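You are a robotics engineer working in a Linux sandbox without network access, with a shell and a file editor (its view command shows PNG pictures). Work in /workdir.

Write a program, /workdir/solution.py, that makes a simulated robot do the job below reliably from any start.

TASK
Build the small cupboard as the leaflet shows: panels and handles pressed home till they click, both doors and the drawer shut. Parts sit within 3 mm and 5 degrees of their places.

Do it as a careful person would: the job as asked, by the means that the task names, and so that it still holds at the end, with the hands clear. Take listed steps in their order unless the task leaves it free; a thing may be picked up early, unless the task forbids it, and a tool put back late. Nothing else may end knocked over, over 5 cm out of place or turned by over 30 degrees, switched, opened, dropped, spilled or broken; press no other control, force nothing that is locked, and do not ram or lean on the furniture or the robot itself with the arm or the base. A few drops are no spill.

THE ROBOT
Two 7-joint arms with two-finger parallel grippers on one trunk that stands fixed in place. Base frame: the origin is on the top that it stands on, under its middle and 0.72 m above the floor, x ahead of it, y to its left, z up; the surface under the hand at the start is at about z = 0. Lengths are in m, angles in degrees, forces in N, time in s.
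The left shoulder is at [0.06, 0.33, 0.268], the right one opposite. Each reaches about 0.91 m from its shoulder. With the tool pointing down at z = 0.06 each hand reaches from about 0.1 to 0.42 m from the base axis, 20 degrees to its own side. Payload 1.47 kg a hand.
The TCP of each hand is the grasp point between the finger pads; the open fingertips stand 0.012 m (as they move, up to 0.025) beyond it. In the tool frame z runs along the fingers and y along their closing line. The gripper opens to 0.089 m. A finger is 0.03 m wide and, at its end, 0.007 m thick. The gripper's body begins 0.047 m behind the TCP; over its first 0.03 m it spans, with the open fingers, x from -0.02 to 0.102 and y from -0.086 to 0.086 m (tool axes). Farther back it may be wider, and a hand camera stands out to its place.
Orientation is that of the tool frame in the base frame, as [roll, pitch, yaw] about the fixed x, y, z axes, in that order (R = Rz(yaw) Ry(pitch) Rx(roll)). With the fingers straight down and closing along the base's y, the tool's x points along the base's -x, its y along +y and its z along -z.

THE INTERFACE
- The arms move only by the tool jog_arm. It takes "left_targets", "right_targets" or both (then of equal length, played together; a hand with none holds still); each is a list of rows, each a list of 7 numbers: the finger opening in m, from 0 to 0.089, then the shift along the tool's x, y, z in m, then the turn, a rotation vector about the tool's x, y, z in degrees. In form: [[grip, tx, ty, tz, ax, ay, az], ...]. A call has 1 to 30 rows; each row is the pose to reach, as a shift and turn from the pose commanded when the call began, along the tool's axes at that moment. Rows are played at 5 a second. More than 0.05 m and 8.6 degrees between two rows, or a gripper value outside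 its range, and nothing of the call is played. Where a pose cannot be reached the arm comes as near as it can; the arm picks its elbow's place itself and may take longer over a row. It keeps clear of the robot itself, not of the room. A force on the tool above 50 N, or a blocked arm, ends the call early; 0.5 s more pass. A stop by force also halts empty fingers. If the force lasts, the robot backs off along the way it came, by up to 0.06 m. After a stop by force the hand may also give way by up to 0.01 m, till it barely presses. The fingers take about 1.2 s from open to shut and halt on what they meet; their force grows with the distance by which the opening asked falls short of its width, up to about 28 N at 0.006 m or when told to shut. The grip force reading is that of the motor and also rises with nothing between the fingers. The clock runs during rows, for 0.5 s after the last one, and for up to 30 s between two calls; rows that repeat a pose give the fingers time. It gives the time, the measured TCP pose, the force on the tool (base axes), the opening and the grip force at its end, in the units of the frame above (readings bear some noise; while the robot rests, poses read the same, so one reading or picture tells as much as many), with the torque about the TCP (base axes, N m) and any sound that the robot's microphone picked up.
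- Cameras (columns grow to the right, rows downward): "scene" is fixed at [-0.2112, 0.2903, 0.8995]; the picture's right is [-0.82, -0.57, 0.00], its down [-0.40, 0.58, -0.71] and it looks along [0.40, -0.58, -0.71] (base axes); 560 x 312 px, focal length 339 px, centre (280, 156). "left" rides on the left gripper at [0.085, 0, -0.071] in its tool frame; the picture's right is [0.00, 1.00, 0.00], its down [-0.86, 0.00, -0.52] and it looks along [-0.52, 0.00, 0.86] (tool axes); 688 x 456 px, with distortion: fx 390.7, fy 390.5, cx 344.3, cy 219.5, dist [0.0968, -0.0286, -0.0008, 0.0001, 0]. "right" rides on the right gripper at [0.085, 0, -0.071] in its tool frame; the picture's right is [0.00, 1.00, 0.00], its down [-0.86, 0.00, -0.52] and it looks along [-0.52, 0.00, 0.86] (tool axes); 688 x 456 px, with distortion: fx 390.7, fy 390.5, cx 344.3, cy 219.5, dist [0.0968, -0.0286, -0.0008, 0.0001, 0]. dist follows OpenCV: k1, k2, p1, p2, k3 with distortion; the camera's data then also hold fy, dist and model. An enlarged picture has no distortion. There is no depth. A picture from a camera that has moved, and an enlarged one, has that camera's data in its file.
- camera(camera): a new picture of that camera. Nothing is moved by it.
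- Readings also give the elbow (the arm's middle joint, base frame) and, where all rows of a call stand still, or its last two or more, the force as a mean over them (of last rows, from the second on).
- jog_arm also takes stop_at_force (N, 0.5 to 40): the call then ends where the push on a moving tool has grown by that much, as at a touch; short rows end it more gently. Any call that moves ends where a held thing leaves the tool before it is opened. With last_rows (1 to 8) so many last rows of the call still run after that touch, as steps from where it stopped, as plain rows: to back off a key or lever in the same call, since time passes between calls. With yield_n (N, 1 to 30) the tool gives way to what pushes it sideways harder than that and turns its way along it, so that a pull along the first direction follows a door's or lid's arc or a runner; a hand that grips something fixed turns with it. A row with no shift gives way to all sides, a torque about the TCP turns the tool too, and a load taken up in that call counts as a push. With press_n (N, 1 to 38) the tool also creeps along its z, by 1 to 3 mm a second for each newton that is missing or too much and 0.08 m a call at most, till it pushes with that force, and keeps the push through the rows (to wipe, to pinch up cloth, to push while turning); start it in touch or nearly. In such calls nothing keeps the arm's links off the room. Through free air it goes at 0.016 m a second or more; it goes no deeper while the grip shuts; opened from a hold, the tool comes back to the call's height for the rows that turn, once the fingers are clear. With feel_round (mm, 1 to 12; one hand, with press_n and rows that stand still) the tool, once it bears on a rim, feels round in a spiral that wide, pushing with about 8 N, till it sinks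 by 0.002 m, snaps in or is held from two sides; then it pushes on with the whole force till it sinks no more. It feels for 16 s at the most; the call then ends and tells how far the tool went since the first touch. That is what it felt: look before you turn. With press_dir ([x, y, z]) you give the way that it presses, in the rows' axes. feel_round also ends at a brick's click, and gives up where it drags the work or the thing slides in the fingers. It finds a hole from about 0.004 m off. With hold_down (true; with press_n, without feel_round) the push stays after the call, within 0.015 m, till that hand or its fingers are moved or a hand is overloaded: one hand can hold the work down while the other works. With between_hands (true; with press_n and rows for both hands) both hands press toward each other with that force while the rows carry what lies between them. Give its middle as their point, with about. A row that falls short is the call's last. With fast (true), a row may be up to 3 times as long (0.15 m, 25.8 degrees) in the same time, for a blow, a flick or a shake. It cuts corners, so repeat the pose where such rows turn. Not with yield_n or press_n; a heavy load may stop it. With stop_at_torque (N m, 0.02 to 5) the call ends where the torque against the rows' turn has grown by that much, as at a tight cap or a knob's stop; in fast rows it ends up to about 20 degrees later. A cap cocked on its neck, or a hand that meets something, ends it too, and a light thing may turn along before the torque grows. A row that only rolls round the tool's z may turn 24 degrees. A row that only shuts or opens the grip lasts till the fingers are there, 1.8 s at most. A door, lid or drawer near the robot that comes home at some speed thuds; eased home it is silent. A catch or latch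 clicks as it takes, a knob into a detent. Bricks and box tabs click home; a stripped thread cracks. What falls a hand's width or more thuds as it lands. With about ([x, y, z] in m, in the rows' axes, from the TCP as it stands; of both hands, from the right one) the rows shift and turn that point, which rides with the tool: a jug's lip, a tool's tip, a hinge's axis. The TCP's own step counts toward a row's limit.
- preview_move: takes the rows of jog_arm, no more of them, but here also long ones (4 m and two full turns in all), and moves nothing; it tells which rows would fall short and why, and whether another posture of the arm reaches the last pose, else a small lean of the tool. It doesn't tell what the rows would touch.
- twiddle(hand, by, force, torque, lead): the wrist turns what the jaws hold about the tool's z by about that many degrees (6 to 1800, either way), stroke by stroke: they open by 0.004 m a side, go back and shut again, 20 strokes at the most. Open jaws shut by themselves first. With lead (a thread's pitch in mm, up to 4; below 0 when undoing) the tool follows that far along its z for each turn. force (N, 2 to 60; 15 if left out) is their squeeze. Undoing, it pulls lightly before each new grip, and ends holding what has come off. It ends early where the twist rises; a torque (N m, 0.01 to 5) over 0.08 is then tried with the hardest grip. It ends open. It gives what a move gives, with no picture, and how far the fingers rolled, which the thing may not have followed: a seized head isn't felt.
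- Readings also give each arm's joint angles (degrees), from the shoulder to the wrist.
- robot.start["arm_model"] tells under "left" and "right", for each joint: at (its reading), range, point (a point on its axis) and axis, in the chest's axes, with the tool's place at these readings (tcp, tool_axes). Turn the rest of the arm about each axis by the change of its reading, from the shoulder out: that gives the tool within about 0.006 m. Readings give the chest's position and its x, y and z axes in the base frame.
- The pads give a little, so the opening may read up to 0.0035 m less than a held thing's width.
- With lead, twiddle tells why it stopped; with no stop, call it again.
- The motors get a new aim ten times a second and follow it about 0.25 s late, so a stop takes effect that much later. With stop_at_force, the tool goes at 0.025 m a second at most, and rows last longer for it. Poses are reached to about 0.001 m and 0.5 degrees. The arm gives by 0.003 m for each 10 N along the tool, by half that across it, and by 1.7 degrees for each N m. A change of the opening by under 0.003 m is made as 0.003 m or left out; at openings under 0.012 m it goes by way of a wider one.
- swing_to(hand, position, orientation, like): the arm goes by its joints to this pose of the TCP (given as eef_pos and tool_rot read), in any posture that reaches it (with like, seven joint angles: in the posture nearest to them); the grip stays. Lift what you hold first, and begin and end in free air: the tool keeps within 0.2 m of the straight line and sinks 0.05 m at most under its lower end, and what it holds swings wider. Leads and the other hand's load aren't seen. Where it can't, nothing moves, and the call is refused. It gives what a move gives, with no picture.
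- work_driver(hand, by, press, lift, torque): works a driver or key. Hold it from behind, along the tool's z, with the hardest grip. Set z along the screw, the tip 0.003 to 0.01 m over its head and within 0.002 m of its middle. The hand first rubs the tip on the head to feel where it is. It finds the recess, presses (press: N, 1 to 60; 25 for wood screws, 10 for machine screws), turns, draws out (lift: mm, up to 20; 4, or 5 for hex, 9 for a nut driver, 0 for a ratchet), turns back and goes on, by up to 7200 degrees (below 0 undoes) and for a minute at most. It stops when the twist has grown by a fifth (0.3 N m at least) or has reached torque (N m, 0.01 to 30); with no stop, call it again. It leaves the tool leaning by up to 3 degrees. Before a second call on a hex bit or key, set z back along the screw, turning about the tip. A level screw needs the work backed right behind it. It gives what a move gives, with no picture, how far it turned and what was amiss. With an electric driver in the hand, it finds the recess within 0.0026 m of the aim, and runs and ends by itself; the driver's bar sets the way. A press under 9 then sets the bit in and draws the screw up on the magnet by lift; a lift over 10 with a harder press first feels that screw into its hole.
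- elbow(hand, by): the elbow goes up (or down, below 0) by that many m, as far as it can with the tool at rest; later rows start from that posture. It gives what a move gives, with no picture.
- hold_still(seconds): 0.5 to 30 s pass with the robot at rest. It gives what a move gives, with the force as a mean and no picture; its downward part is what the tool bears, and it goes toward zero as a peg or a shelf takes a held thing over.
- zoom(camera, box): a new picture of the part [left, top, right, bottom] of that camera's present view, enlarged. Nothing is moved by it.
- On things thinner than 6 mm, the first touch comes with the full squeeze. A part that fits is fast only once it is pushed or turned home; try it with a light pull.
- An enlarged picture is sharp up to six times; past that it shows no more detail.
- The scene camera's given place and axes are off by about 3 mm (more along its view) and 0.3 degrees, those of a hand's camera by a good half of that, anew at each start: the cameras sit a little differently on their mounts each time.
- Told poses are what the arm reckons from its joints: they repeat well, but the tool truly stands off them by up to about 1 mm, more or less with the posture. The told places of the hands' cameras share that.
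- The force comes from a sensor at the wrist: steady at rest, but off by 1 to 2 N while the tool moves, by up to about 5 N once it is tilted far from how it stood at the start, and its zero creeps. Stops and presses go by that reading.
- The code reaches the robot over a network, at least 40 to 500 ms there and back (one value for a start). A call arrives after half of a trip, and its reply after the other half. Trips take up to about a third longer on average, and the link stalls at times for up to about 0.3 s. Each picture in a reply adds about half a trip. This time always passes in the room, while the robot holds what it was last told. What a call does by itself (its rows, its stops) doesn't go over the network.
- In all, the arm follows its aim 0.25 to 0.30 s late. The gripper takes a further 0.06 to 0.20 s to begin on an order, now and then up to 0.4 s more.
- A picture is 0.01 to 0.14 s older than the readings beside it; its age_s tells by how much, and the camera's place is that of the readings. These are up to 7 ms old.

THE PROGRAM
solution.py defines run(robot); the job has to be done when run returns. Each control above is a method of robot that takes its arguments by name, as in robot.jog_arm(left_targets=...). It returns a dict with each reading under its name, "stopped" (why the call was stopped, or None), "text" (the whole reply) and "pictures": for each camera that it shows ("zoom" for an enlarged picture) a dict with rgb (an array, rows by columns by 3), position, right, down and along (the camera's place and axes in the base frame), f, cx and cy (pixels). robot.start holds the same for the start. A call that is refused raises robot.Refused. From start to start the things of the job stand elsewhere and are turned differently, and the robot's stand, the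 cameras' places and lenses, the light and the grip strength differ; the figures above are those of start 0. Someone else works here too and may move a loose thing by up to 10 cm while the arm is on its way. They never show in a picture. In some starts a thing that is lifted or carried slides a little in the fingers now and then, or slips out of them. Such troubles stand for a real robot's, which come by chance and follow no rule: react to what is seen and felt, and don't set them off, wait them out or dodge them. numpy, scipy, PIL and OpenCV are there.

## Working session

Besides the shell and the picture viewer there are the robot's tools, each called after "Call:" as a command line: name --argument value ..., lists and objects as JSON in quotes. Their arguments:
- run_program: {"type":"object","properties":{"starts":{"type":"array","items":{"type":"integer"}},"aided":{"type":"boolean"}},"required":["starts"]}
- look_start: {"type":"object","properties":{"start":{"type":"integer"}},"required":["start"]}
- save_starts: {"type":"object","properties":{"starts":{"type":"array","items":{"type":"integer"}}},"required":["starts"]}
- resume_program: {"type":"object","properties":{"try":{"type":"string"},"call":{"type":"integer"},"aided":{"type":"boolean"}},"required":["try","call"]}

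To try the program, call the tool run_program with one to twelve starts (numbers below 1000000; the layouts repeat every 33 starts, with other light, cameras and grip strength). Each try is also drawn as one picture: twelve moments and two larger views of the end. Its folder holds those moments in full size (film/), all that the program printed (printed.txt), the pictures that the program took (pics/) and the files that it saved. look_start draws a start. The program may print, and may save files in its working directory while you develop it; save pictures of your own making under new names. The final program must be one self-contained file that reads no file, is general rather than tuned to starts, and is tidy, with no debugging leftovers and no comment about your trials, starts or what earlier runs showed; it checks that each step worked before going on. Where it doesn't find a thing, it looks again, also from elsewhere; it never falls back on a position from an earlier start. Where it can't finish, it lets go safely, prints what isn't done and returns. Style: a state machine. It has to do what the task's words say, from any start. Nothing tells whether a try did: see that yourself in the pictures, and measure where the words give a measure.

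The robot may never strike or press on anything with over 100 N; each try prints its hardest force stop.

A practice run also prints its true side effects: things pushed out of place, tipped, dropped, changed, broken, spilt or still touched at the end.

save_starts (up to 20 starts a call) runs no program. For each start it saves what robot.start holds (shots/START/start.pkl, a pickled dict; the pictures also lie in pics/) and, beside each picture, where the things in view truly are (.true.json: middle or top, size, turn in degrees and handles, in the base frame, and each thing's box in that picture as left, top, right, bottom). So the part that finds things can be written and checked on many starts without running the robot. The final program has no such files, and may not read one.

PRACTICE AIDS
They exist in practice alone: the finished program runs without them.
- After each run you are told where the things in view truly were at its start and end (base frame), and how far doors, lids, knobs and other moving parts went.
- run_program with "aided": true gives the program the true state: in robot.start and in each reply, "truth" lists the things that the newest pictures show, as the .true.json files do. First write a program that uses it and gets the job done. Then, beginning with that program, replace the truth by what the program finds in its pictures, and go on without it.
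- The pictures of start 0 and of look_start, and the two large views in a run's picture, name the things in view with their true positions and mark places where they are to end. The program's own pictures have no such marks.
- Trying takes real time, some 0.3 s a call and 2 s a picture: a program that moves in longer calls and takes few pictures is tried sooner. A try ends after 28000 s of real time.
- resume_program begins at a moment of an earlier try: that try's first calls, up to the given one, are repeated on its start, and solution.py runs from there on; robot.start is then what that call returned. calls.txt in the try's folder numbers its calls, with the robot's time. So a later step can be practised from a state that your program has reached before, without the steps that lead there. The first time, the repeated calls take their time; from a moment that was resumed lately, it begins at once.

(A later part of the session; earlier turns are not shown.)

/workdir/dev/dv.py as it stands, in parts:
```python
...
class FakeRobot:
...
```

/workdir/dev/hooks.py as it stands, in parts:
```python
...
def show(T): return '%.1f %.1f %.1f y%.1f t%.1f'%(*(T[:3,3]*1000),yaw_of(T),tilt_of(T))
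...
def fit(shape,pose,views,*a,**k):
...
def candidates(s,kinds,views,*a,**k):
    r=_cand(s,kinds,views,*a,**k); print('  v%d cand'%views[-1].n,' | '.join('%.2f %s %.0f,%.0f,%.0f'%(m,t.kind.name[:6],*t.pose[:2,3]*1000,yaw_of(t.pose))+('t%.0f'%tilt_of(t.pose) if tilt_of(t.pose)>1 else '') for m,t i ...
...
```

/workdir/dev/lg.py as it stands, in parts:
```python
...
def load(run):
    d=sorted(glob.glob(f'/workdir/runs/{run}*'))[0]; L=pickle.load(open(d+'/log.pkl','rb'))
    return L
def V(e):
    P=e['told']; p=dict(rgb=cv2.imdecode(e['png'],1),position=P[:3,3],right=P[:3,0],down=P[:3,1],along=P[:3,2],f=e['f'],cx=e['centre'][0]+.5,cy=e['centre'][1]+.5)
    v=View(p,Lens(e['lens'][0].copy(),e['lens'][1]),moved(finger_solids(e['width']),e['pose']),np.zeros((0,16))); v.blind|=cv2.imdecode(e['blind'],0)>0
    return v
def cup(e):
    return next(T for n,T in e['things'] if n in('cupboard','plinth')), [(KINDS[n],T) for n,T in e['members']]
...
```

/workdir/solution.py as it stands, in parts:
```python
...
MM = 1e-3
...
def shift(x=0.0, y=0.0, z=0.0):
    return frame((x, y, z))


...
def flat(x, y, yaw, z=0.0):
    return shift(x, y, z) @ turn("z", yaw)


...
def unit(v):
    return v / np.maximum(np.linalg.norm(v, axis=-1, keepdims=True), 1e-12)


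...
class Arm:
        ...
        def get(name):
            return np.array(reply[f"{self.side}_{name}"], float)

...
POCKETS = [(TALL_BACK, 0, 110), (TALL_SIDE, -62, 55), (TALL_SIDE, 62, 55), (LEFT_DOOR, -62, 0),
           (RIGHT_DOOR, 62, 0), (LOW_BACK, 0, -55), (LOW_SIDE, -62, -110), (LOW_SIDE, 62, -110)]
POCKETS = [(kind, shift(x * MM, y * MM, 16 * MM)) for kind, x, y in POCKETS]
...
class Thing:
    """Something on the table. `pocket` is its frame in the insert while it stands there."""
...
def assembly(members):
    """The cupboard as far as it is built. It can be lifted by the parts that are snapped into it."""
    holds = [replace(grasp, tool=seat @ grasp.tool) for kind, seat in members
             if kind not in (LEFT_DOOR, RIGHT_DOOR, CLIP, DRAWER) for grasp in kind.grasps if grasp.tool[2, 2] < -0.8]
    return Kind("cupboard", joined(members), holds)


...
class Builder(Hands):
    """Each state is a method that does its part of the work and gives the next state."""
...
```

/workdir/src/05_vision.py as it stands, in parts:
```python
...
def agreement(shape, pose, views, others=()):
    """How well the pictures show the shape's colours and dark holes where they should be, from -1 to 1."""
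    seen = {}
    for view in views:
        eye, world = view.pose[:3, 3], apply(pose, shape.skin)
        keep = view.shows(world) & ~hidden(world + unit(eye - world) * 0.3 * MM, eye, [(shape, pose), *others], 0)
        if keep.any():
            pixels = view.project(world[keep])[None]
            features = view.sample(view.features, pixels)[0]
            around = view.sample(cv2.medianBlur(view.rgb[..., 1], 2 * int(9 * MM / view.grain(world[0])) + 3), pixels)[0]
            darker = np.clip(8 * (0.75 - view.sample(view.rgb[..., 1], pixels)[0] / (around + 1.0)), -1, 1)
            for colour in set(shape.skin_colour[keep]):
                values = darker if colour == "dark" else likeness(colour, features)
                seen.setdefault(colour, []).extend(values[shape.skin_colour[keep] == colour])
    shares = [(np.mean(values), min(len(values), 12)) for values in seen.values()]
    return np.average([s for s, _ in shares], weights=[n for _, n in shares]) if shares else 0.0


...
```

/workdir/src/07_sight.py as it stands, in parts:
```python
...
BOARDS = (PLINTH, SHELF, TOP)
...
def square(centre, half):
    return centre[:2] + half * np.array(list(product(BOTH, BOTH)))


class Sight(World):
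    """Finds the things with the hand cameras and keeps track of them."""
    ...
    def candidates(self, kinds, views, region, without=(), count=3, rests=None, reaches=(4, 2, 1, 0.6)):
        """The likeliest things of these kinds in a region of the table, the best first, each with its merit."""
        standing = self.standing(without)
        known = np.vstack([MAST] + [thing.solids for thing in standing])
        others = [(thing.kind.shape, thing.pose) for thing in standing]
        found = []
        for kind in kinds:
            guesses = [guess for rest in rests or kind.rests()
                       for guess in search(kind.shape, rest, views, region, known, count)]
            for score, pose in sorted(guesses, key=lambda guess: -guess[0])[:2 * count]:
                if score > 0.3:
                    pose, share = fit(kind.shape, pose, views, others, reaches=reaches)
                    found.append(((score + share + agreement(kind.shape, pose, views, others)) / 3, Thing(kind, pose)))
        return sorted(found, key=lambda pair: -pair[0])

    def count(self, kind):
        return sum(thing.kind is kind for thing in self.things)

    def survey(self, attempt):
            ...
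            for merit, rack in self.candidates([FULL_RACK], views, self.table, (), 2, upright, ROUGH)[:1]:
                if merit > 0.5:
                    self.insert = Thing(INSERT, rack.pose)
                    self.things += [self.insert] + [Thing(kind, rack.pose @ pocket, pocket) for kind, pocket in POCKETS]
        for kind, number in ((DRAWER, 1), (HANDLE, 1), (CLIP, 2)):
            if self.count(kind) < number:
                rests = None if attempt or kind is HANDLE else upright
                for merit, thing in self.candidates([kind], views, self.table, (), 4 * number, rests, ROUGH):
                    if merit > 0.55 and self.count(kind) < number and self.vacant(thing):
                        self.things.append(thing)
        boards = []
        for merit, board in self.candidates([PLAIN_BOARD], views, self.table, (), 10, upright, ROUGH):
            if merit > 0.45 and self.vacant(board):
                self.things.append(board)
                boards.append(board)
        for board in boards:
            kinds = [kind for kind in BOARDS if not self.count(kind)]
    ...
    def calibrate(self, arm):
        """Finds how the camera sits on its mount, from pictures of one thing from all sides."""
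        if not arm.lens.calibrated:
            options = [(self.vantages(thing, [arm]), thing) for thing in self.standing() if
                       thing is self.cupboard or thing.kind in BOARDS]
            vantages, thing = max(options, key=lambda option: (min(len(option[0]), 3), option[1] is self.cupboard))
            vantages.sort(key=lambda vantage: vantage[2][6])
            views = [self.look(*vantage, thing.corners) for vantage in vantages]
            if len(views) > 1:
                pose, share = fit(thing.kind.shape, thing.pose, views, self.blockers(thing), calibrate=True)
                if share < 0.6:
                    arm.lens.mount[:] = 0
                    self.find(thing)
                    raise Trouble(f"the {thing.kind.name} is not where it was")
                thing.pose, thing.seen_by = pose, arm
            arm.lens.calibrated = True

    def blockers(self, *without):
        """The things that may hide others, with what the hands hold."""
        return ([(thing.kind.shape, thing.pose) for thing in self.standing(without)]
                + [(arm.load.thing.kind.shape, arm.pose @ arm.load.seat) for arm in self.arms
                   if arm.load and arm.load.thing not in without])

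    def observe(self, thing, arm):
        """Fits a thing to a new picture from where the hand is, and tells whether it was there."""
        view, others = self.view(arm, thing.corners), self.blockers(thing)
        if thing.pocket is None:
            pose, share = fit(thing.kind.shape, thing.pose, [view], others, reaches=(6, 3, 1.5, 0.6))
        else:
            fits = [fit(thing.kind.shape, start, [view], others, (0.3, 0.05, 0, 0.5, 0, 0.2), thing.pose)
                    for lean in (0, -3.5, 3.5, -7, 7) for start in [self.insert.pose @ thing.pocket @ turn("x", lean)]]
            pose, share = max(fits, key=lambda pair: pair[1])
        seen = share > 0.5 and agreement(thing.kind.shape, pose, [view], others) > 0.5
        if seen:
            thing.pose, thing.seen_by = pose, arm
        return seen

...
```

```bash
cd /workdir; python - <<'E'
import re
def sub(f,a,b,c=1):
    s=open(f).read(); assert s.count(a)>=1,(f,a); open(f,'w').write(s.replace(a,b) if c==0 else s.replace(a,b,c))
sub('src/05_vision.py','''    return np.average([s for s, _ in shares], weights=[n for _, n in shares]) if shares else 0.0''',
'''    unmarked = len(seen) == 1 < len(set(shape.skin_colour))
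    return np.average([s for s, _ in shares], weights=[n for _, n in shares]) * (1 - 0.3 * unmarked) if seen else 0.0''')
sub('src/07_sight.py','''            for score, pose in sorted(guesses, key=lambda guess: -guess[0])[:2 * count]:
                if score > 0.3:
                    pose, share = fit(kind.shape, pose, views, others, reaches=reaches)
                    found.append(((score + share + agreement(kind.shape, pose, views, others)) / 3, Thing(kind, pose)))''',
'''            for score, guess in sorted(guesses, key=lambda pair: -pair[0])[:2 * count]:
                if score > 0.3:
                    pose, share = fit(kind.shape, guess, views, others, (1, 1, doubt, 0, 0, 1), reaches=reaches)
                    merit = (score + share + agreement(kind.shape, pose, views, others)) / 3
                    found.append((merit, Thing(kind, shift(z=(guess - pose)[2, 3]) @ pose)))''')
sub('src/07_sight.py','''        found = []
        for kind in kinds:
            guesses''','''        doubt = 0.03 if all(view.lens.calibrated for view in views) else 0.2
        found = []
        for kind in kinds:
            guesses''')
sub('src/07_sight.py','merit > 0.55 and self.count','merit > 0.48 and self.count')
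sub('src/07_sight.py','''                pose, share = fit(thing.kind.shape, thing.pose, views, self.blockers(thing), calibrate=True)''',
'''                pose, share = fit(thing.kind.shape, thing.pose, views, self.blockers(thing),
                                  reaches=(8, 5, 3, 2, 1, 0.6), calibrate=True)''')
sub('src/07_sight.py','''        view, others = self.view(arm, thing.corners), self.blockers(thing)
        if thing.pocket is None:
            pose, share = fit(thing.kind.shape, thing.pose, [view], others, reaches=(6, 3, 1.5, 0.6))
''','''        margin = 0.003 if thing.seen_by else 0.015
        view = self.view(arm, thing.corners + margin * unit(thing.corners - thing.middle))
        others = self.blockers(thing)
        if thing.pocket is None:
            pose, share = fit(thing.kind.shape, thing.pose, [view], others, reaches=(4, 2, 1, 0.6))
            for x, y in product((-6, 0, 6), repeat=2) if share < 0.75 else ():
                again = fit(thing.kind.shape, shift(x * MM, y * MM) @ thing.pose, [view], others)
                pose, share = max((pose, share), again, key=lambda pair: pair[1])
''')
E
cat >> dev/hooks.py <<'E'
# ---- checkpoints for resume_program
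import io, os
def _ids():
    g={'K'+k.name:k for k in globals().values() if isinstance(k,Kind)}
    g.update({'P%d'%i:p for i,(k,p) in enumerate(POCKETS)}); return g
def save_state(b):
    ids={id(v):k for k,v in _ids().items()}
    class P(pickle.Pickler):
        def persistent_id(s,o):
            if isinstance(o,Spy): return 'robot'
            if isinstance(o,Kind) and o.name=='cupboard': return 'Kplinth'
            if isinstance(o,Step): return 'step'
            return ids.get(id(o))
        def reducer_override(s,o):
            if type(o).__name__ in('Thing','Arm','Lens','Load','Grasp','Move'): return dict,(),None,None,iter([('_cls',type(o).__name__),*o.__dict__.items()])
            return NotImplemented
    d={k:v for k,v in b.__dict__.items() if k not in('move','parked')}; d['_n']=len(b.steps); d['_parked']=[b.parked[a] for a in b.arms]
    P(open('state_%d.pkl'%CLOCK[1],'wb')).dump(d)
def load_state(b,robot,path):
    ids=_ids(); ids['robot']=robot; ids['step']=None
    class U(pickle.Unpickler):
        def persistent_load(s,k): return ids[k]
    memo={}
    def conv(o):
        if id(o) in memo: return memo[id(o)]
        if isinstance(o,dict) and '_cls' in o:
            r=memo[id(o)]=object.__new__(globals()[o['_cls']]); r.__dict__.update({k:conv(v) for k,v in o.items() if k!='_cls'}); return r
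        if isinstance(o,(list,tuple)): return type(o)(conv(x) for x in o)
        return o
    raw=U(open(path,'rb')).load(); d={k:conv(v) for k,v in raw.items()}
    n=d.pop('_n'); parked=d.pop('_parked'); d['steps']=b.steps[len(b.steps)-n:]; b.__dict__.update(d); b.parked=dict(zip(b.arms,parked))
    if len(b.members)>1: b.cupboard.kind=assembly(b.members)
_choose=Builder.choose
def choose(s):
    if not any(a.load for a in s.arms): save_state(s)
    return _choose(s)
Builder.choose=choose
RESUME=None
_init=Builder.__init__
def init(s,robot):
    if not RESUME: return _init(s,robot)
    now=robot.start; robot.start=pickle.load(open('/workdir/shots/0/start.pkl','rb')); _init(s,robot); robot.start=now
    load_state(s,robot,RESUME); robot.n=int(RESUME.split('_')[-1][:-4]); CLOCK[1:]=[robot.n]; s.look_around=lambda: s.choose
Builder.__init__=init
E
cat > dev/mk.sh <<'E'
#!/bin/bash
# mk.sh : dev build ; mk.sh final : clean build ; mk.sh RUNPREFIX CALL : dev build that resumes from runs/RUN*/state_CALL.pkl
cd /workdir
if [ "$1" = final ]; then cat src/0*.py > solution.py; else cat src/0*.py dev/hooks.py > solution.py
if [ -n "$2" ]; then echo "RESUME='$(ls /workdir/runs/$1*/state_$2.pkl)'" >> solution.py; tail -1 solution.py; fi; fi
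python -m py_compile solution.py && rm -rf __pycache__ && wc -l solution.py
E
cat > dev/t14.py <<'E'
exec(open('/workdir/dev/lg.py').read().split("if __name__")[0])
L=load('016')
S=Sight(FakeRobot(7))
for i,T in ((5,flat(.172,-.118,175)),(6,flat(.279,.108,173)),(7,flat(.392,-.092,165))):
    r=S.candidates(BOARDS,[V(L[i])],square(T[:3,3],.03),(),2,[np.eye(4)],(5,2.5,1.2))
    print([(round(m,2),t.kind.name,show(t.pose)) for m,t in r])
E
python dev/t14.py; dev/mk.sh
```

```text
[(np.float64(0.94), 'shelf', '170.96 -119.77 0.00 yaw 174.88 tilt 0.00'), (np.float64(0.85), 'top', '171.04 -117.43 0.00 yaw -5.12 tilt 0.00'), (np.float64(0.78), 'shelf', '170.96 -119.78 0.00 yaw -5.14 tilt 0.00'), (np.float64(0.57), 'top', '171.04 -117.43 0.00 yaw 174.88 tilt 0.00'), (np.float64(0.56), 'plinth', '171.00 -119.91 0.00 yaw 174.91 tilt 0.00'), (np.float64(0.56), 'plinth', '171.00 -119.90 0.00 yaw -5.09 tilt 0.00')]
[(np.float64(0.92), 'plinth', '274.80 102.87 0.00 yaw 172.63 tilt 0.00'), (np.float64(0.83), 'top', '274.90 104.06 0.00 yaw -7.30 tilt 0.00'), (np.float64(0.7), 'plinth', '274.80 102.73 0.00 yaw -7.40 tilt 0.00'), (np.float64(0.65), 'top', '274.91 104.30 0.00 yaw 172.69 tilt 0.00'), (np.float64(0.58), 'shelf', '274.83 102.39 0.00 yaw 172.64 tilt 0.00'), (np.float64(0.58), 'shelf', '274.83 102.36 0.00 yaw -7.35 tilt 0.00')]
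[(np.float64(0.86), 'top', '387.97 -90.22 0.00 yaw -14.82 tilt 0.00'), (np.float64(0.57), 'top', '387.97 -90.22 0.00 yaw 165.18 tilt 0.00'), (np.float64(0.39), 'shelf', '388.07 -89.61 0.00 yaw 165.20 tilt 0.00'), (np.float64(0.39), 'plinth', '388.08 -89.51 0.00 yaw 165.18 tilt 0.00'), (np.float64(0.33), 'shelf', '390.59 -84.19 0.00 yaw -14.72 tilt 0.00'), (np.float64(0.33), 'plinth', '390.68 -84.01 0.00 yaw -14.69 tilt 0.00')]
1788 solution.py
```

```bash
cd /workdir; sed -i 's/(1 - 0.3 \* unmarked)/(1 - 0.4 * unmarked)/' src/05_vision.py; sed -i 's/agreement(thing.kind.shape, pose, \[view\], others) > 0.5/agreement(thing.kind.shape, pose, [view], others) > 0.35/' src/07_sight.py; dev/mk.sh
```

```text
1788 solution.py
```

Call:
run_program --starts '[40]' --aided true

```text
start 40: the program ran to its end; ended at 714 s after 388 calls; force stops 0; side effects: none; picture: runs/017_start40/film.png
truly, at the start (base frame, m): small cupboard plinth middle [0.279, 0.104, 0.014], turned 173.0 degrees; left small pink door middle [0.371, 0.396, 0.065], turned -97.0 degrees; right small pink door middle [0.357, 0.273, 0.065], turned -97.0 degrees; small drawer middle [0.586, -0.331, 0.027], turned 84.0 degrees; tall back panel middle [0.473, 0.322, 0.066], turned -97.0 degrees; tall side panel middle [0.426, 0.39, 0.066], turned 173.0 degrees; tall side panel middle [0.411, 0.266, 0.066], turned 173.0 degrees; door handle middle [0.467, -0.264, 0.009], turned -69.0 degrees; door handle middle [0.371, -0.429, 0.009], turned -155.0 degrees; small cupboard shelf middle [0.174, -0.118, 0.015], turned 175.0 degrees; low back panel middle [0.309, 0.341, 0.044], turned -97.0 degrees; low side panel middle [0.262, 0.409, 0.044], turned 173.0 degrees; low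 side panel middle [0.247, 0.286, 0.044], turned 173.0 degrees; small cupboard top middle [0.392, -0.09, 0.016], turned -15.0 degrees; carrying handle middle [0.197, -0.338, 0.008], turned 115.0 degrees; packing insert middle [0.364, 0.334, 0.014], turned -97.0 degrees
truly, at the end (base frame, m): small cupboard plinth middle [0.277, 0.104, 0.014], turned 173.0 degrees; left small pink door middle [0.327, 0.151, 0.071], turned 173.0 degrees; right small pink door middle [0.347, 0.274, 0.065], turned -97.0 degrees; small drawer middle [0.586, -0.331, 0.027], turned 84.0 degrees; tall back panel middle [0.271, 0.052, 0.072], turned 173.0 degrees; tall side panel middle [0.196, 0.114, 0.072], turned -7.0 degrees; tall side panel middle [0.359, 0.094, 0.072], turned 173.0 degrees; door handle middle [0.467, -0.264, 0.009], turned -69.0 degrees; door handle middle [0.371, -0.429, 0.009], turned -155.0 degrees; small cupboard shelf middle [0.174, -0.118, 0.015], turned 175.0 degrees; low back panel middle [0.31, 0.341, 0.044], turned -97.0 degrees; low side panel middle [0.262, 0.409, 0.044], turned 173.0 degrees; low side panel middle [0.248, 0.286, 0.044], turned 173.0 degrees; small cupboard top middle [0.392, -0.09, 0.016], turned -15.0 degrees
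,-180t90
  v87 cand 0.44 right  357,824,-3t90 | 0.42 right  351,898,3t90 | 0.38 right  356,800,-174t90 | 0.26 right  396,860,91t90 | 0.18 right  296,852,-87t90
  v92 cand 0.42 right  348,895,5t90 | 0.42 right  304,856,88t90 | 0.38 right  356,798,-174t90 | 0.23 right  398,853,88t90 | 0.18 right  295,851,-85t90
Trouble: the right door is not to be found.
  v93 cand 0.57 right  528,1026,-180t90 | 0.52 right  585,1065,-90t90 | 0.42 right  530,1123,4t90 | 0.34 right  528,1126,-180t90 | 0.31 right  488,1065,-90t90
  v94 cand 0.56 right  529,1029,-180t90 | 0.55 right  589,1066,-90t90 | 0.44 right  532,1128,0t90 | 0.36 right  490,1066,-90t90 | 0.33 right  529,1129,-180t90
  v99 cand 0.44 right  359,822,-5t90 | 0.43 right  351,897,3t90 | 0.38 right  357,801,-171t90 | 0.25 right  395,861,93t90 | 0.19 right  296,852,-87t90
  v104 cand 0.43 right  348,895,5t90 | 0.40 right  305,856,87t90 | 0.37 right  356,798,-173t90 | 0.24 right  398,853,88t90 | 0.18 right  359,803,7t90
Trouble: the right door is not to be found.
Traceback (most recent call last):
  File "solution.py", line 1741, in run
    try: _run(Spy(robot))
         ~~~~^^^^^^^^^^^^
  File "solution.py", line 1677, in run
    Builder(robot).run()
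    ~~~~~~~~~~~~~~~~~~^^
  File "solution.py", line 1523, in run
    state = state()
  File "solution.py", line 1780, in choose
    return _choose(s)
  File "solution.py", line 1547, in choose
    self.find(thing)
    ~~~~~~~~~^^^^^^^
  File "solution.py", line 1234, in find
    for merit, found in self.candidates([thing.kind], views, region, (), 3, None, ROUGH)[:3]:
                        ~~~~~~~~~~~~~~~^^^^^^^^^^^^^^^^^^^^^^^^^^^^^^^^^^^^^^^^^^^^^^^^^
  File "solution.py", line 1729, in candidates
    r=_cand(s,kinds,views,*a,**k); print('  v%d cand'%views[-1].n,' | '.join('%.2f %s %.0f,%.0f,%.0f'%(m,t.kind.name[:6],*t.pose[:2,3]*1000,yaw_of(t.pose))+('t%.0f'%tilt_of(t.pose) if tilt_of(t.pose)>1 else '') for m,t in r[:5])); return r
  File "solution.py", line 1083, in candidates
    for guess in search(kind.shape, rest, views, region, known, count)]
                 ~~~~~~^^^^^^^^^^^^^^^^^^^^^^^^^^^^^^^^^^^^^^^^^^^^^^^
  File "solution.py", line 857, in search
    scores[k] += cv2.filter2D(image, -1, cv2.warpAffine(np.float32(kernel / weight), spin, kernel.shape),
ValueError: operands could not be broadcast together with shapes (184,184) (4,1) (184,184) 
END calls 388 clock 714 real 1181 cpu 117 views 105
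```

```bash
cd /workdir; head -150 runs/017_start40/printed.txt | cut -c1-170
```

```text
  v4 cand 0.78 rack 365,336,-97 | 0.42 rack 365,335,83
  v4 cand 0.54 drawer 632,-334,85 | 0.24 drawer 367,-132,-15 | 0.24 drawer 524,-324,-96 | 0.19 drawer 393,-36,165
  v4 cand 0.94 carryi 177,-350,115t97 | 0.73 carryi 176,-348,-145t97 | 0.47 carryi 211,-312,115 | 0.47 carryi 211,-312,-65 | 0.30 carryi 176,-362,39t97
  v4 cand 0.71 door h 474,-261,-67 | 0.61 door h 376,-438,-155 | 0.53 door h 471,-270,-161 | 0.52 door h 464,-259,24 | 0.48 door h 378,-426,-56
  v4 cand 0.83 board 279,104,-7 | 0.83 board 279,104,173 | 0.80 board 172,-118,175 | 0.80 board 172,-118,-5 | 0.70 board 393,-90,165
  v5 cand 0.92 plinth 275,103,173 | 0.74 top 275,103,-7 | 0.70 plinth 275,103,-7 | 0.62 top 275,104,173 | 0.57 shelf 275,102,-7
  v6 cand 0.94 shelf 171,-120,175 | 0.82 top 171,-117,-5 | 0.79 shelf 171,-120,-5 | 0.57 top 171,-117,175
  v7 cand 0.83 top 388,-90,-15 | 0.57 top 388,-90,165
#26 t69 PLAN tall back left g0 cost 0.3 final True q [  1   0   0 138   0  41  84] -> [ 53 -12   0 151   0  41  45]
  v11 calibrate [-3.8 -1.   0. ] [0.  0.  0.1] q0.86 [ 0.   0.4  3.  -0.7  1.5  0.9]
  v12 observe tall back [0.4 0.  0. ] [0.3 0.  0. ] q1.00 
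   #45 l feel z106.4 off[  0.8  -0.3 -50.3] F[-0.2  0.   0. ] w33.5  
  v13 grip [-0.6 -0.  -4.2] [-0.   2.4 -0. ] q0.59
  v14 grip [0.7 0.  5.9] [-0.  -4.3 -0. ] q0.46
  v15 observe plinth [-0.1  0.3  0. ] [0.  0.  0.1] q1.00 
   #55 l insert_part z123.8 off[ 0.4 -0.1 -2.5] F[ 0.3  0.3 -1. ] w9.9  
   #56 l insert_part z124.4 off[0.1 0.1 0.1] F[ 0.3  0.  -0.9] w9.9  
   #57 l feel z113.7 off[0. 0. 0.] F[0.  0.2 1. ] w9.9 stopped in row 8 (left hand): the force on the tool changed  
   height 1.4
   #58 l press z113.6 off[-0.2  0.4 -0.1] F[ 0.6 -0.3  3.6] w9.9  
   #59 l press z112.7 off[ 0.5 -0.5  1.4] F[1.2 0.1 9.1] w9.9  ['snap']
   #60 l press z112.7 off[ 1.8 -2.1  5.7] F[ 0.  -0.2  0.4] w9.9  ['snap']
   #61 l insert_part z112.6 off[-0.4 -0.1  0.2] F[-0.  -0.1  0.1] w34.3  ['snap']
   #62 l insert_part z162.4 off[ 0.2 -0.  50. ] F[ 0.   0.  -0.2] w34.3  ['snap']
The tall back is in. True
  v16 observe cupboard [ 0.8 -0.2  0. ] [0.  0.  0.1] q0.88 
#65 t131 PLAN tall side left g3 cost 0.1 final True q [ 10  -9   0 149   0  40 -86] -> [ 38  -6   0 144   0  41 -58]
  v17 observe tall side [2.2 1.5 0. ] [ 1.1 -0.  -0.1] q0.98 
   #71 l feel z106.8 off[  1.   -0.1 -50. ] F[ 0.1 -0.1  0.1] w33.5  ['snap']
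  v18 grip [-0.9 -0.   1. ] [ 0.   0.5 -0. ] q0.78
  v19 grip [-1.5 -0.   1.4] [ 0.   0.6 -0. ] q0.96
  v20 observe cupboard [0.7 0.5 0. ] [0. 0. 0.] q0.66 
   #82 l insert_part z125.1 off[-0.5 -0.7 -1.7] F[-0.1 -0.1 -0.5] w9.9  ['snap']
   #83 l insert_part z125.2 off[ 0.4 -0.3  0.4] F[ 0.1  0.1 -0.5] w9.9  ['snap']
   #84 l feel z114.0 off[0. 0. 0.] F[0.2 0.1 0.6] w9.9 stopped in row 8 (left hand): the force on the tool changed  
   height 1.2
   #85 l press z113.9 off[-0.5  0.1 -0.1] F[0.4 0.1 5.8] w9.9  
   #86 l press z112.7 off[ 0.2 -0.4  1.6] F[ 0.7 -0.6  9. ] w9.9  ['snap']
   #87 l press z112.7 off[ 1.5 -1.4  5.1] F[ 0.5 -0.3  0.4] w9.9  ['snap']
   #88 l insert_part z112.7 off[-0.7  0.4 -0.3] F[ 0.2 -0.1  0.2] w34.1  ['snap']
   #89 l insert_part z162.5 off[-0.7  0.6 49.5] F[-0.1 -0.1 -0.1] w34.1  ['snap']
The tall side is in. True
  v21 observe cupboard [ 0.2 -0.3  0. ] [0.  0.  0.3] q0.84 
#92 t171 PLAN tall side left g0 cost 0.2 final True q [ -9  -7   0 146   0  40  73] -> [ 58 -34   0 167   0  46 -38]
  v22 observe tall side [1.5 0.  0. ] [0.1 0.  0. ] q1.00 
   #98 l feel z106.8 off[  0.7   0.2 -50.1] F[0.  0.  0.3] w33.5  ['snap']
  v23 grip [-3.6 -0.  -1. ] [-0.   2.5 -0. ] q0.93
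  v24 grip [-2.2 -0.   2.5] [-0.   1.7  0. ] q0.85
  v25 observe cupboard [-0.2  0.5  0. ] [ 0.   0.  -0.3] q0.51 
   #109 l insert_part z124.6 off[ 0.3  0.1 -2.2] F[ 0.1  0.  -0.4] w9.9  ['snap']
   #110 l feel z114.1 off[0. 0. 0.] F[-0.2  0.4  0.9] w9.9 stopped in row 7 (left hand): the force on the tool changed  
   height 1.3
   #111 l press z114.0 off[ 0.2  0.3 -0.1] F[-1.2  0.2  4.5] w9.9  
   #112 l press z113.8 off[ 0.1 -0.4  2.2] F[ 0.1  0.1 11.8] w9.9  
   #113 l press z113.1 off[ 1.7 -2.   5.3] F[ 0.  -1.5 14.8] w9.9  ['snap']
   #114 l press z113.1 off[ 2.3 -3.6  8.6] F[-0.5  1.1  3.1] w9.9  ['snap']
   #115 l insert_part z112.0 off[0.3 0.2 0.1] F[0.1 0.2 0.9] w34.1  ['snap']
   #116 l insert_part z162.0 off[ 0.  -0.  50.1] F[ 0.2  0.  -0.1] w34.1  ['snap']
The tall side is in. True
  v26 observe cupboard [ 0.5 -0.7  0. ] [0.  0.  0.5] q0.83 
#119 t213 PLAN left door left g0 cost 0.1 final True q [-12 -17   0 157   0  40  70] -> [ 34 -17   0 156   0  41  27]
  v27 observe left door [ 1.9 -0.3  0. ] [0.1 0.  0.1] q0.79 
   #125 l feel z104.1 off[  1.    0.  -50.1] F[ 0.  -0.1  0.1] w34.3  ['snap']
  v28 grip [-1.1  0.  -2. ] [ 0.  -0.2 -0. ] q0.84
  v29 grip [-7.9  0.  -1.2] [0.  0.4 0. ] q0.72
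  v30 observe cupboard [4.3 0.3 0. ] [ 0.   0.  -0.2] q0.86 
   #136 l insert_part z121.9 off[-3.5  0.2 -2.1] F[ 0.3 -0.2 -0.3] w9.9  ['snap']
   #137 l insert_part z122.0 off[ 0.7  0.2 -0. ] F[ 0.4 -0.2 -0.2] w9.9  ['snap']
   #138 l feel z118.3 off[0. 0. 0.] F[ 0.1 -0.2  0.6] w9.9 stopped in row 5 (left hand): the force on the tool changed  
   height 8.3
   #139 l insert_part z121.9 off[-2.1  1.   3.6] F[ 0.3 -0.2 -0.7] w9.9  
   #140 l feel z118.0 off[0. 0. 0.] F[-0.1  0.   0.2] w9.9 stopped in row 4 (left hand): the force on the tool changed  
   height 8.0
   #141 l insert_part z122.1 off[ 1.9 -0.9  4.1] F[ 0.   0.  -0.8] w9.9  
   #142 l insert_part z121.7 off[ 0.3 -0.1 -0.3] F[-0.2  0.2 -0.4] w9.9  
   #143 l feel z117.5 off[0. 0. 0.] F[ 0.  -0.3 -0.4] w9.9 stopped in row 5 (left hand): the force on the tool changed  
   height 7.5
   #144 l insert_part z123.1 off[-1.7 -0.7  5.6] F[ 0.1 -0.2 -0.8] w9.9  
   #145 l insert_part z121.7 off[-0.   0.5 -0.3] F[ 0.2  0.  -0.6] w9.9  
   #146 l feel z118.4 off[0. 0. 0.] F[ 0.2 -0.1  0.8] w9.9 stopped in row 5 (left hand): the force on the tool changed  
   height 8.4
   #147 l insert_part z121.3 off[-0.8  2.6  2.9] F[-0.2  0.  -0.6] w9.9  
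   #148 l insert_part z121.9 off[ 0.1 -0.2 -0.1] F[-0.1 -0.3 -0.7] w9.9  
   #149 l feel z109.7 off[0. 0. 0.] F[-0.4 -0.2  0.5] w9.9 stopped in row 9 (left hand): the force on the tool changed  
   height -0.3
   #150 l insert_part z109.6 off[-0.1  0.1 -0.1] F[-0.1 -0.1  0. ] w34.1  
   #151 l insert_part z160.0 off[-0.1  0.4 50.3] F[-0.4  0.2  0. ] w34.1  
The left door is in. 0.0
  v31 observe cupboard [-2.1  0.1  0. ] [0.  0.  1.2] q0.78 
#155 t262 PLAN right door left g0 cost 0.2 final True q [ 10 -20   0 160   0  40  93] -> [ 43 -36   0 169   0  47  38]
  v32 observe right door [1.5 1.6 0. ] [1.  0.  0.3] q0.89 
   #161 l feel z104.4 off[  1.1   0.5 -49.9] F[-0.1 -0.3  0.4] w34.1  
  v33 grip [-0.8  0.  -0. ] [-0.   0.6  0. ] q0.83
  v34 grip [-3.6  0.   4.5] [-0.   1.8  0. ] q0.26
  v35 observe cupboard [-4.  -0.3  0. ] [ 0.   0.  -0.7] q0.65 
   #172 l insert_part z122.0 off[ 4.8  0.5 -2.4] F[-1.3 -0.2 -0.8] w9.9  
   #173 l feel z118.4 off[0. 0. 0.] F[-0.3 -0.1  0.5] w9.9 stopped in row 4 (left hand): the force on the tool changed  
   height 8.0
   #174 l insert_part z122.4 off[-2.2  1.2  4. ] F[ 0.  -0.1 -0.5] w9.9  
   #175 l insert_part z122.2 off[-0.  -0.5 -0.2] F[ 0.1  0.2 -0.4] w9.9  
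   #176 l feel z118.8 off[0. 0. 0.] F[0.2 0.2 0.4] w9.9 stopped in row 4 (left hand): the force on the tool changed  
   height 8.4
   #177 l insert_part z122.4 off[3.4 1.2 3.6] F[-1.6  0.2 -0.7] w9.9  
   #178 l insert_part z122.1 off[-0.1  0.3 -0.3] F[-1.   0.4 -0.6] w9.9  
   #179 l feel z118.3 off[0. 0. 0.] F[-0.9  0.1  0.8] w9.9 stopped in row 4 (left hand): the force on the tool changed  
   height 7.9
   #180 l insert_part z122.1 off[-1.5 -0.9  3.8] F[ 0.   0.3 -0.4] w9.9  
   #181 l feel z118.6 off[0. 0. 0.] F[-0.4  0.   0.3] w9.9 stopped in row 4 (left hand): the force on the tool changed  
   height 8.2
   #182 l insert_part z122.2 off[-1.3  2.5  3.6] F[ 0.1 -0.1 -0.4] w9.9  
   #183 l insert_part z122.1 off[-0.9 -0.2 -0.3] F[ 0.1 -0.1 -0.5] w9.9  
   #184 l feel z116.0 off[0. 0. 0.] F[-0.1  0.2 -0.6] w9.9 stopped in row 6 (left hand): the force on the tool changed  
   height 5.6
Trouble: the right door does not go into its seat.
   #186 l put_down z246.8 off[ -0.2   0.2 100.8] F[ 0.  -0.1 -0.6] w9.9  
   #187 l put_down z246.1 off[116.1 110.9   0.3] F[-0.1 -0.3 -0.5] w9.9  
   #188 l put_down z154.5 off[  0.5  -0.3 -91.4] F[ 0.2  0.  -0.5] w9.9  
  v36 grip [-1.4  0.  -0.3] [-0.   0.8  0. ] q0.77
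   #190 l put_down z115.0 off[  1.2  -0.1 -39.4] F[-1.3 -0.9  7.3] w9.9  
   #191 l put_down z114.9 off[ 1.7 -0.1  2.5] F[-1.5  0.6  9.3] w9.9  
   #192 l feel z115.0 off[0. 0. 0.] F[0.4 0.1 0.9] w9.9 stopped in row 2 (left hand): the force on the tool changed  
   #193 l put_down z114.9 off[-1.2  0.  -0.1] F[ 0.1 -0.1  0.2] w34.1  
   #194 l put_down z164.6 off[-1.8  0.1 49.6] F[ 0.1 -0.1 -0.1] w34.1  
#194 t317 PLAN right door left g0 cost 0.2 final True q [ 11 -21   0 160   0  39  94] -> [ 43 -35   0 169   0  46  36]
  v37 observe right door [ 0.2 -1.2 -0.1] [ 6.7 -0.  -1.1] q0.38 NOT SEEN
  v39 cand -0.04 right  582,151,-178t90 | -0.10 right  635,207,-70t90 | -0.10 right  521,185,100t90 | -0.23 right  541,173,-70t90 | -0.23 right  619,202,100t90
  v41 cand 
  v46 cand 0.44 right  357,824,-3t90 | 0.42 right  351,897,3t90 | 0.38 right  357,801,-171t90 | 0.25 right  396,859,91t90 | 0.18 right  296,853,-87t90
  v51 cand 0.43 right  348,895,6t90 | 0.40 right  305,856,87t90 | 0.37 right  356,798,-173t90 | 0.24 right  398,854,89t90 | 0.18 right  297,851,-85t90
Trouble: the right door is not to be found.
  v53 cand -0.10 right  635,207,-70t90 | -0.10 right  543,172,115t90 | -0.10 right  591,153,-160t90 | -0.23 right  541,173,-70t90 | -0.23 right  619,198,100t90
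  v55 cand 
  v60 cand 0.48 right  357,828,-3t90 | 0.43 right  350,897,3t90 | 0.38 right  358,801,-171t90 | 0.27 right  396,860,92t90 | 0.18 right  359,807,9t90
  v61 cand 
  v66 cand 0.43 right  349,895,5t90 | 0.43 right  296,855,93t90 | 0.38 right  356,798,-174t90 | 0.25 right  397,854,89t90 | 0.18 right  296,849,-86t90
Trouble: the right door is not to be found.
  v68 cand 0.54 right  590,1065,-91t90 | 0.52 right  529,1026,180t90 | 0.47 right  533,1125,-0t90 | 0.34 right  529,1126,-179t90 | 0.27 right  532,1026,-0t90
  v70 cand 0.55 right  526,1025,-180t90 | 0.44 right  486,1067,90t90 | 0.40 right  527,1124,2t90 | 0.34 right  526,1125,-180t90 | 0.30 right  486,1064,-91t90
  v75 cand 0.44 right  302,857,92t90 | 0.44 right  351,897,3t90 | 0.38 right  356,800,-174t90 | 0.26 right  395,862,93t90 | 0.19 right  359,807,9t90
  v80 cand 0.43 right  349,896,5t90 | 0.42 right  305,857,88t90 | 0.37 right  359,802,-170t90 | 0.24 right  398,854,88t90 | 0.18 right  359,804,6t90
Trouble: the right door is not to be found.
  v81 cand 0.57 right  528,1026,180t90 | 0.52 right  585,1065,-90t90 | 0.43 right  530,1125,3t90 | 0.35 right  529,1125,180t90 | 0.31 right  488,1065,-90t90
  v82 cand 0.56 right  589,1065,-90t90 | 0.55 right  529,1029,-180t90 | 0.45 right  532,1128,0t90 | 0.37 right  490,1066,-90t90 | 0.34 right  529,1128,-180t90
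  v87 cand 0.44 right  357,824,-3t90 | 0.42 right  351,898,3t90 | 0.38 right  356,800,-174t90 | 0.26 right  396,860,91t90 | 0.18 right  296,852,-87t90
  v92 cand 0.42 right  348,895,5t90 | 0.42 right  304,856,88t90 | 0.38 right  356,798,-174t90 | 0.23 right  398,853,88t90 | 0.18 right  295,851,-85t90
Trouble: the right door is not to be found.
  v93 cand 0.57 right  528,1026,-180t90 | 0.52 right  585,1065,-90t90 | 0.42 right  530,1123,4t90 | 0.34 right  528,1126,-180t90 | 0.31 right  488,1065,-90t90
  v94 cand 0.56 right  529,1029,-180t90 | 0.55 right  589,1066,-90t90 | 0.44 right  532,1128,0t90 | 0.36 right  490,1066,-90t90 | 0.33 right  529,1129,-180t90
  v99 cand 0.44 right  359,822,-5t90 | 0.43 right  351,897,3t90 | 0.38 right  357,801,-171t90 | 0.25 right  395,861,93t90 | 0.19 right  296,852,-87t90
  v104 cand 0.43 right  348,895,5t90 | 0.40 right  305,856,87t90 | 0.37 right  356,798,-173t90 | 0.24 right  398,853,88t90 | 0.18 right  359,803,7t90
```

View /workdir/runs/017_start40/film.png

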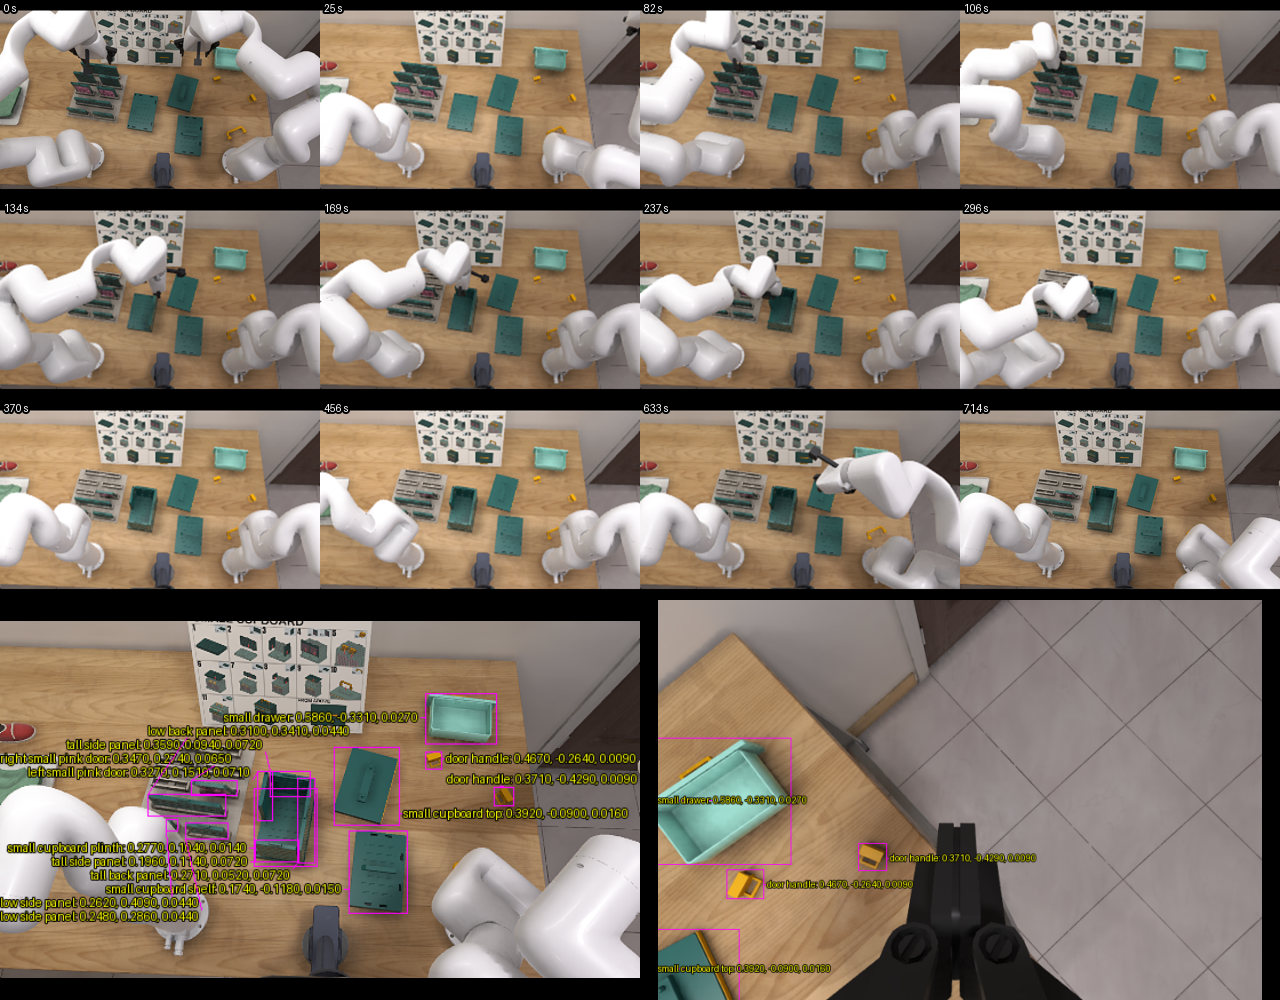

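```bash
cd /workdir; python dev/lg.py 017 3 0.66 13 14 23 28 29 30 34 35 37
```

```text
(no output)
```

View /workdir/dev/m.png

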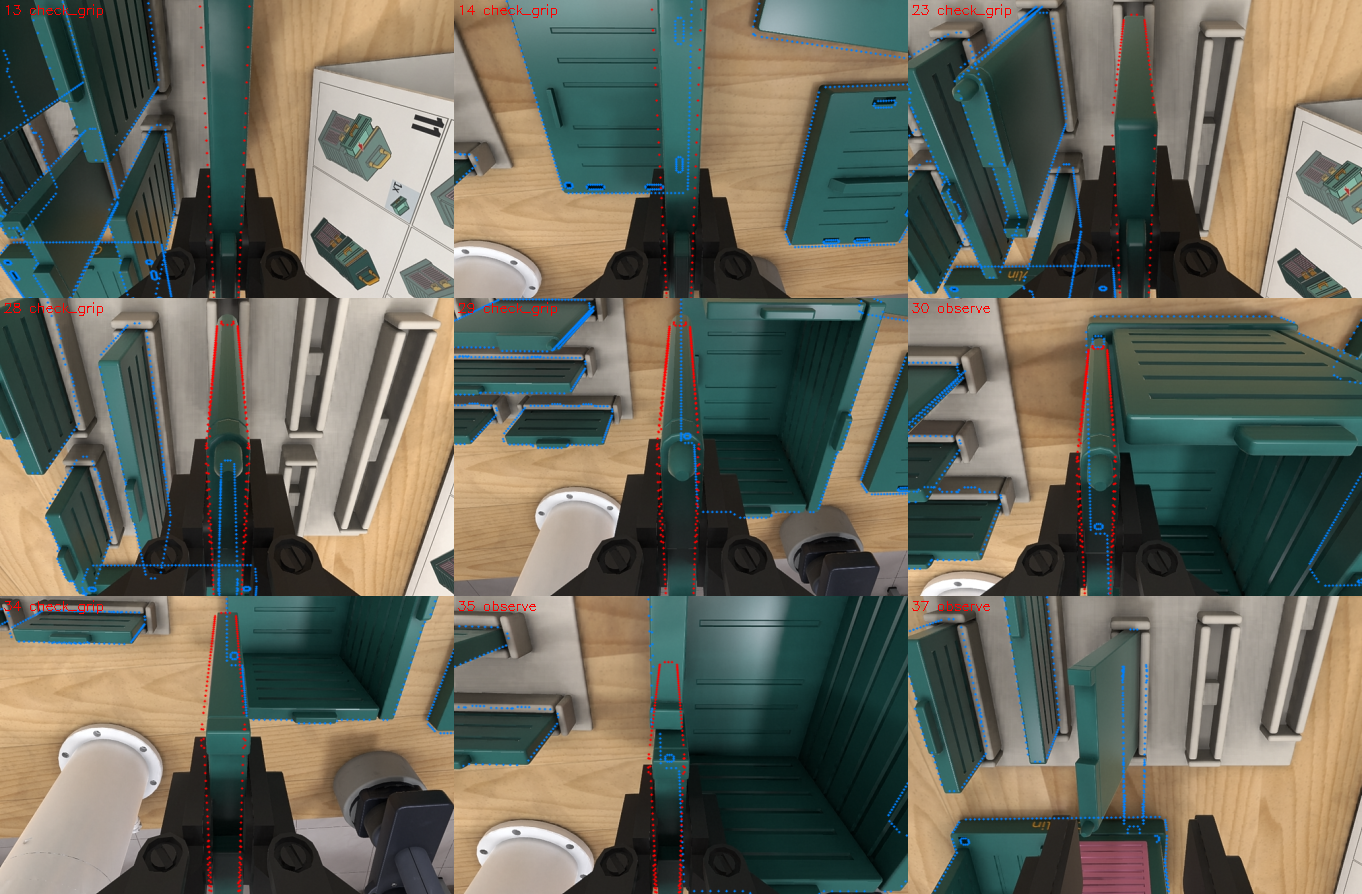

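```bash
cd /workdir; python dev/lg.py 017 3 0.66 21 26 31 20 25 36; python - <<'E'
exec(open('/workdir/dev/lg.py').read().split("if __name__")[0])
L=load('017')
for e in L[8:38]:
    t=[t for t in e['truth'] if 'plinth' in t['name']]
    print(e['n'],e['who'][-1],show(cup(e)[0]),t and (t[0]['centre'],t[0]['yaw']))
print(L[30]['truth'][:3])
E
```

```text
8 look 274.68 102.78 0.00 yaw 172.61 tilt 0.00 ([0.279, 0.104, 0.014], 173.0)
9 look 274.68 102.78 0.00 yaw 172.61 tilt 0.00 ([0.279, 0.104, 0.014], 173.0)
10 look 274.68 102.78 0.00 yaw 172.61 tilt 0.00 ([0.279, 0.104, 0.014], 173.0)
11 look 274.68 102.78 0.00 yaw 172.61 tilt 0.00 ([0.279, 0.104, 0.014], 173.0)
12 observe 278.58 103.24 0.00 yaw 172.74 tilt 0.00 ([0.279, 0.104, 0.014], 173.0)
13 check_grip 278.58 103.24 0.00 yaw 172.74 tilt 0.00 ([0.279, 0.104, 0.014], 173.0)
14 check_grip 278.58 103.24 0.00 yaw 172.74 tilt 0.00 ([0.279, 0.104, 0.014], 173.0)
15 observe 278.58 103.24 0.00 yaw 172.74 tilt 0.00 ([0.279, 0.104, 0.014], 173.0)
16 observe 278.65 102.93 0.00 yaw 172.79 tilt 0.00 ([0.278, 0.104, 0.014], 173.0)
17 observe 277.92 103.23 0.00 yaw 172.86 tilt 0.00 ([0.278, 0.104, 0.014], 173.0)
18 check_grip 277.92 103.23 0.00 yaw 172.86 tilt 0.00 ([0.278, 0.104, 0.014], 173.0)
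19 check_grip 277.92 103.23 0.00 yaw 172.86 tilt 0.00 ([0.278, 0.104, 0.014], 173.0)
20 observe 277.92 103.23 0.00 yaw 172.86 tilt 0.00 ([0.278, 0.104, 0.014], 173.0)
21 observe 277.11 102.82 0.00 yaw 172.91 tilt 0.00 ([0.277, 0.104, 0.014], 173.0)
22 observe 276.93 103.15 0.00 yaw 173.23 tilt 0.00 ([0.277, 0.104, 0.014], 173.0)
23 check_grip 276.93 103.15 0.00 yaw 173.23 tilt 0.00 ([0.277, 0.104, 0.014], 173.0)
24 check_grip 276.93 103.15 0.00 yaw 173.23 tilt 0.00 ([0.277, 0.104, 0.014], 173.0)
25 observe 276.93 103.15 0.00 yaw 173.23 tilt 0.00 ([0.277, 0.104, 0.014], 173.0)
26 observe 277.10 102.60 0.00 yaw 172.97 tilt 0.00 ([0.277, 0.104, 0.014], 173.0)
27 observe 276.64 103.35 0.00 yaw 173.45 tilt 0.00 ([0.277, 0.104, 0.014], 173.0)
28 check_grip 276.64 103.35 0.00 yaw 173.45 tilt 0.00 ([0.277, 0.104, 0.014], 173.0)
29 check_grip 276.64 103.35 0.00 yaw 173.45 tilt 0.00 ([0.277, 0.104, 0.014], 173.0)
30 observe 276.64 103.35 0.00 yaw 173.45 tilt 0.00 ([0.277, 0.104, 0.014], 173.0)
31 observe 272.38 103.58 0.00 yaw 173.22 tilt 0.00 ([0.275, 0.104, 0.014], 174.0)
32 observe 274.46 103.28 0.00 yaw 174.46 tilt 0.00 ([0.275, 0.104, 0.014], 174.0)
33 check_grip 274.46 103.28 0.00 yaw 174.46 tilt 0.00 ([0.275, 0.104, 0.014], 174.0)
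34 check_grip 274.46 103.28 0.00 yaw 174.46 tilt 0.00 ([0.275, 0.104, 0.014], 174.0)
35 observe 274.46 103.28 0.00 yaw 174.46 tilt 0.00 ([0.275, 0.104, 0.014], 174.0)
36 check_grip 278.47 103.14 0.00 yaw 173.71 tilt 0.00 ([0.277, 0.104, 0.014], 173.0)
37 observe 278.47 103.14 0.00 yaw 173.71 tilt 0.00 ([0.277, 0.104, 0.014], 173.0)
[{'name': 'small cupboard plinth', 'centre': [0.277, 0.104, 0.014], 'size': [0.18, 0.12, 0.027], 'yaw': 173.0, 'tilt': 0, 'foot_top_z': [0.0, 0.027]}, {'name': 'left small pink door', 'centre': [0.326, 0.151, 0.085], 'size': [0.084, 0.01, 0.115], 'yaw': 174.0, 'tilt': 0, 'foot_top_z': [0.028, 0.143]}, {'name': 'right small pink door', 'centre': [0.357, 0.273, 0.065], 'size': [0.084, 0.01, 0.115], 'yaw': -97.0, 'tilt': 0, 'foot_top_z': [0.008, 0.123]}]
```

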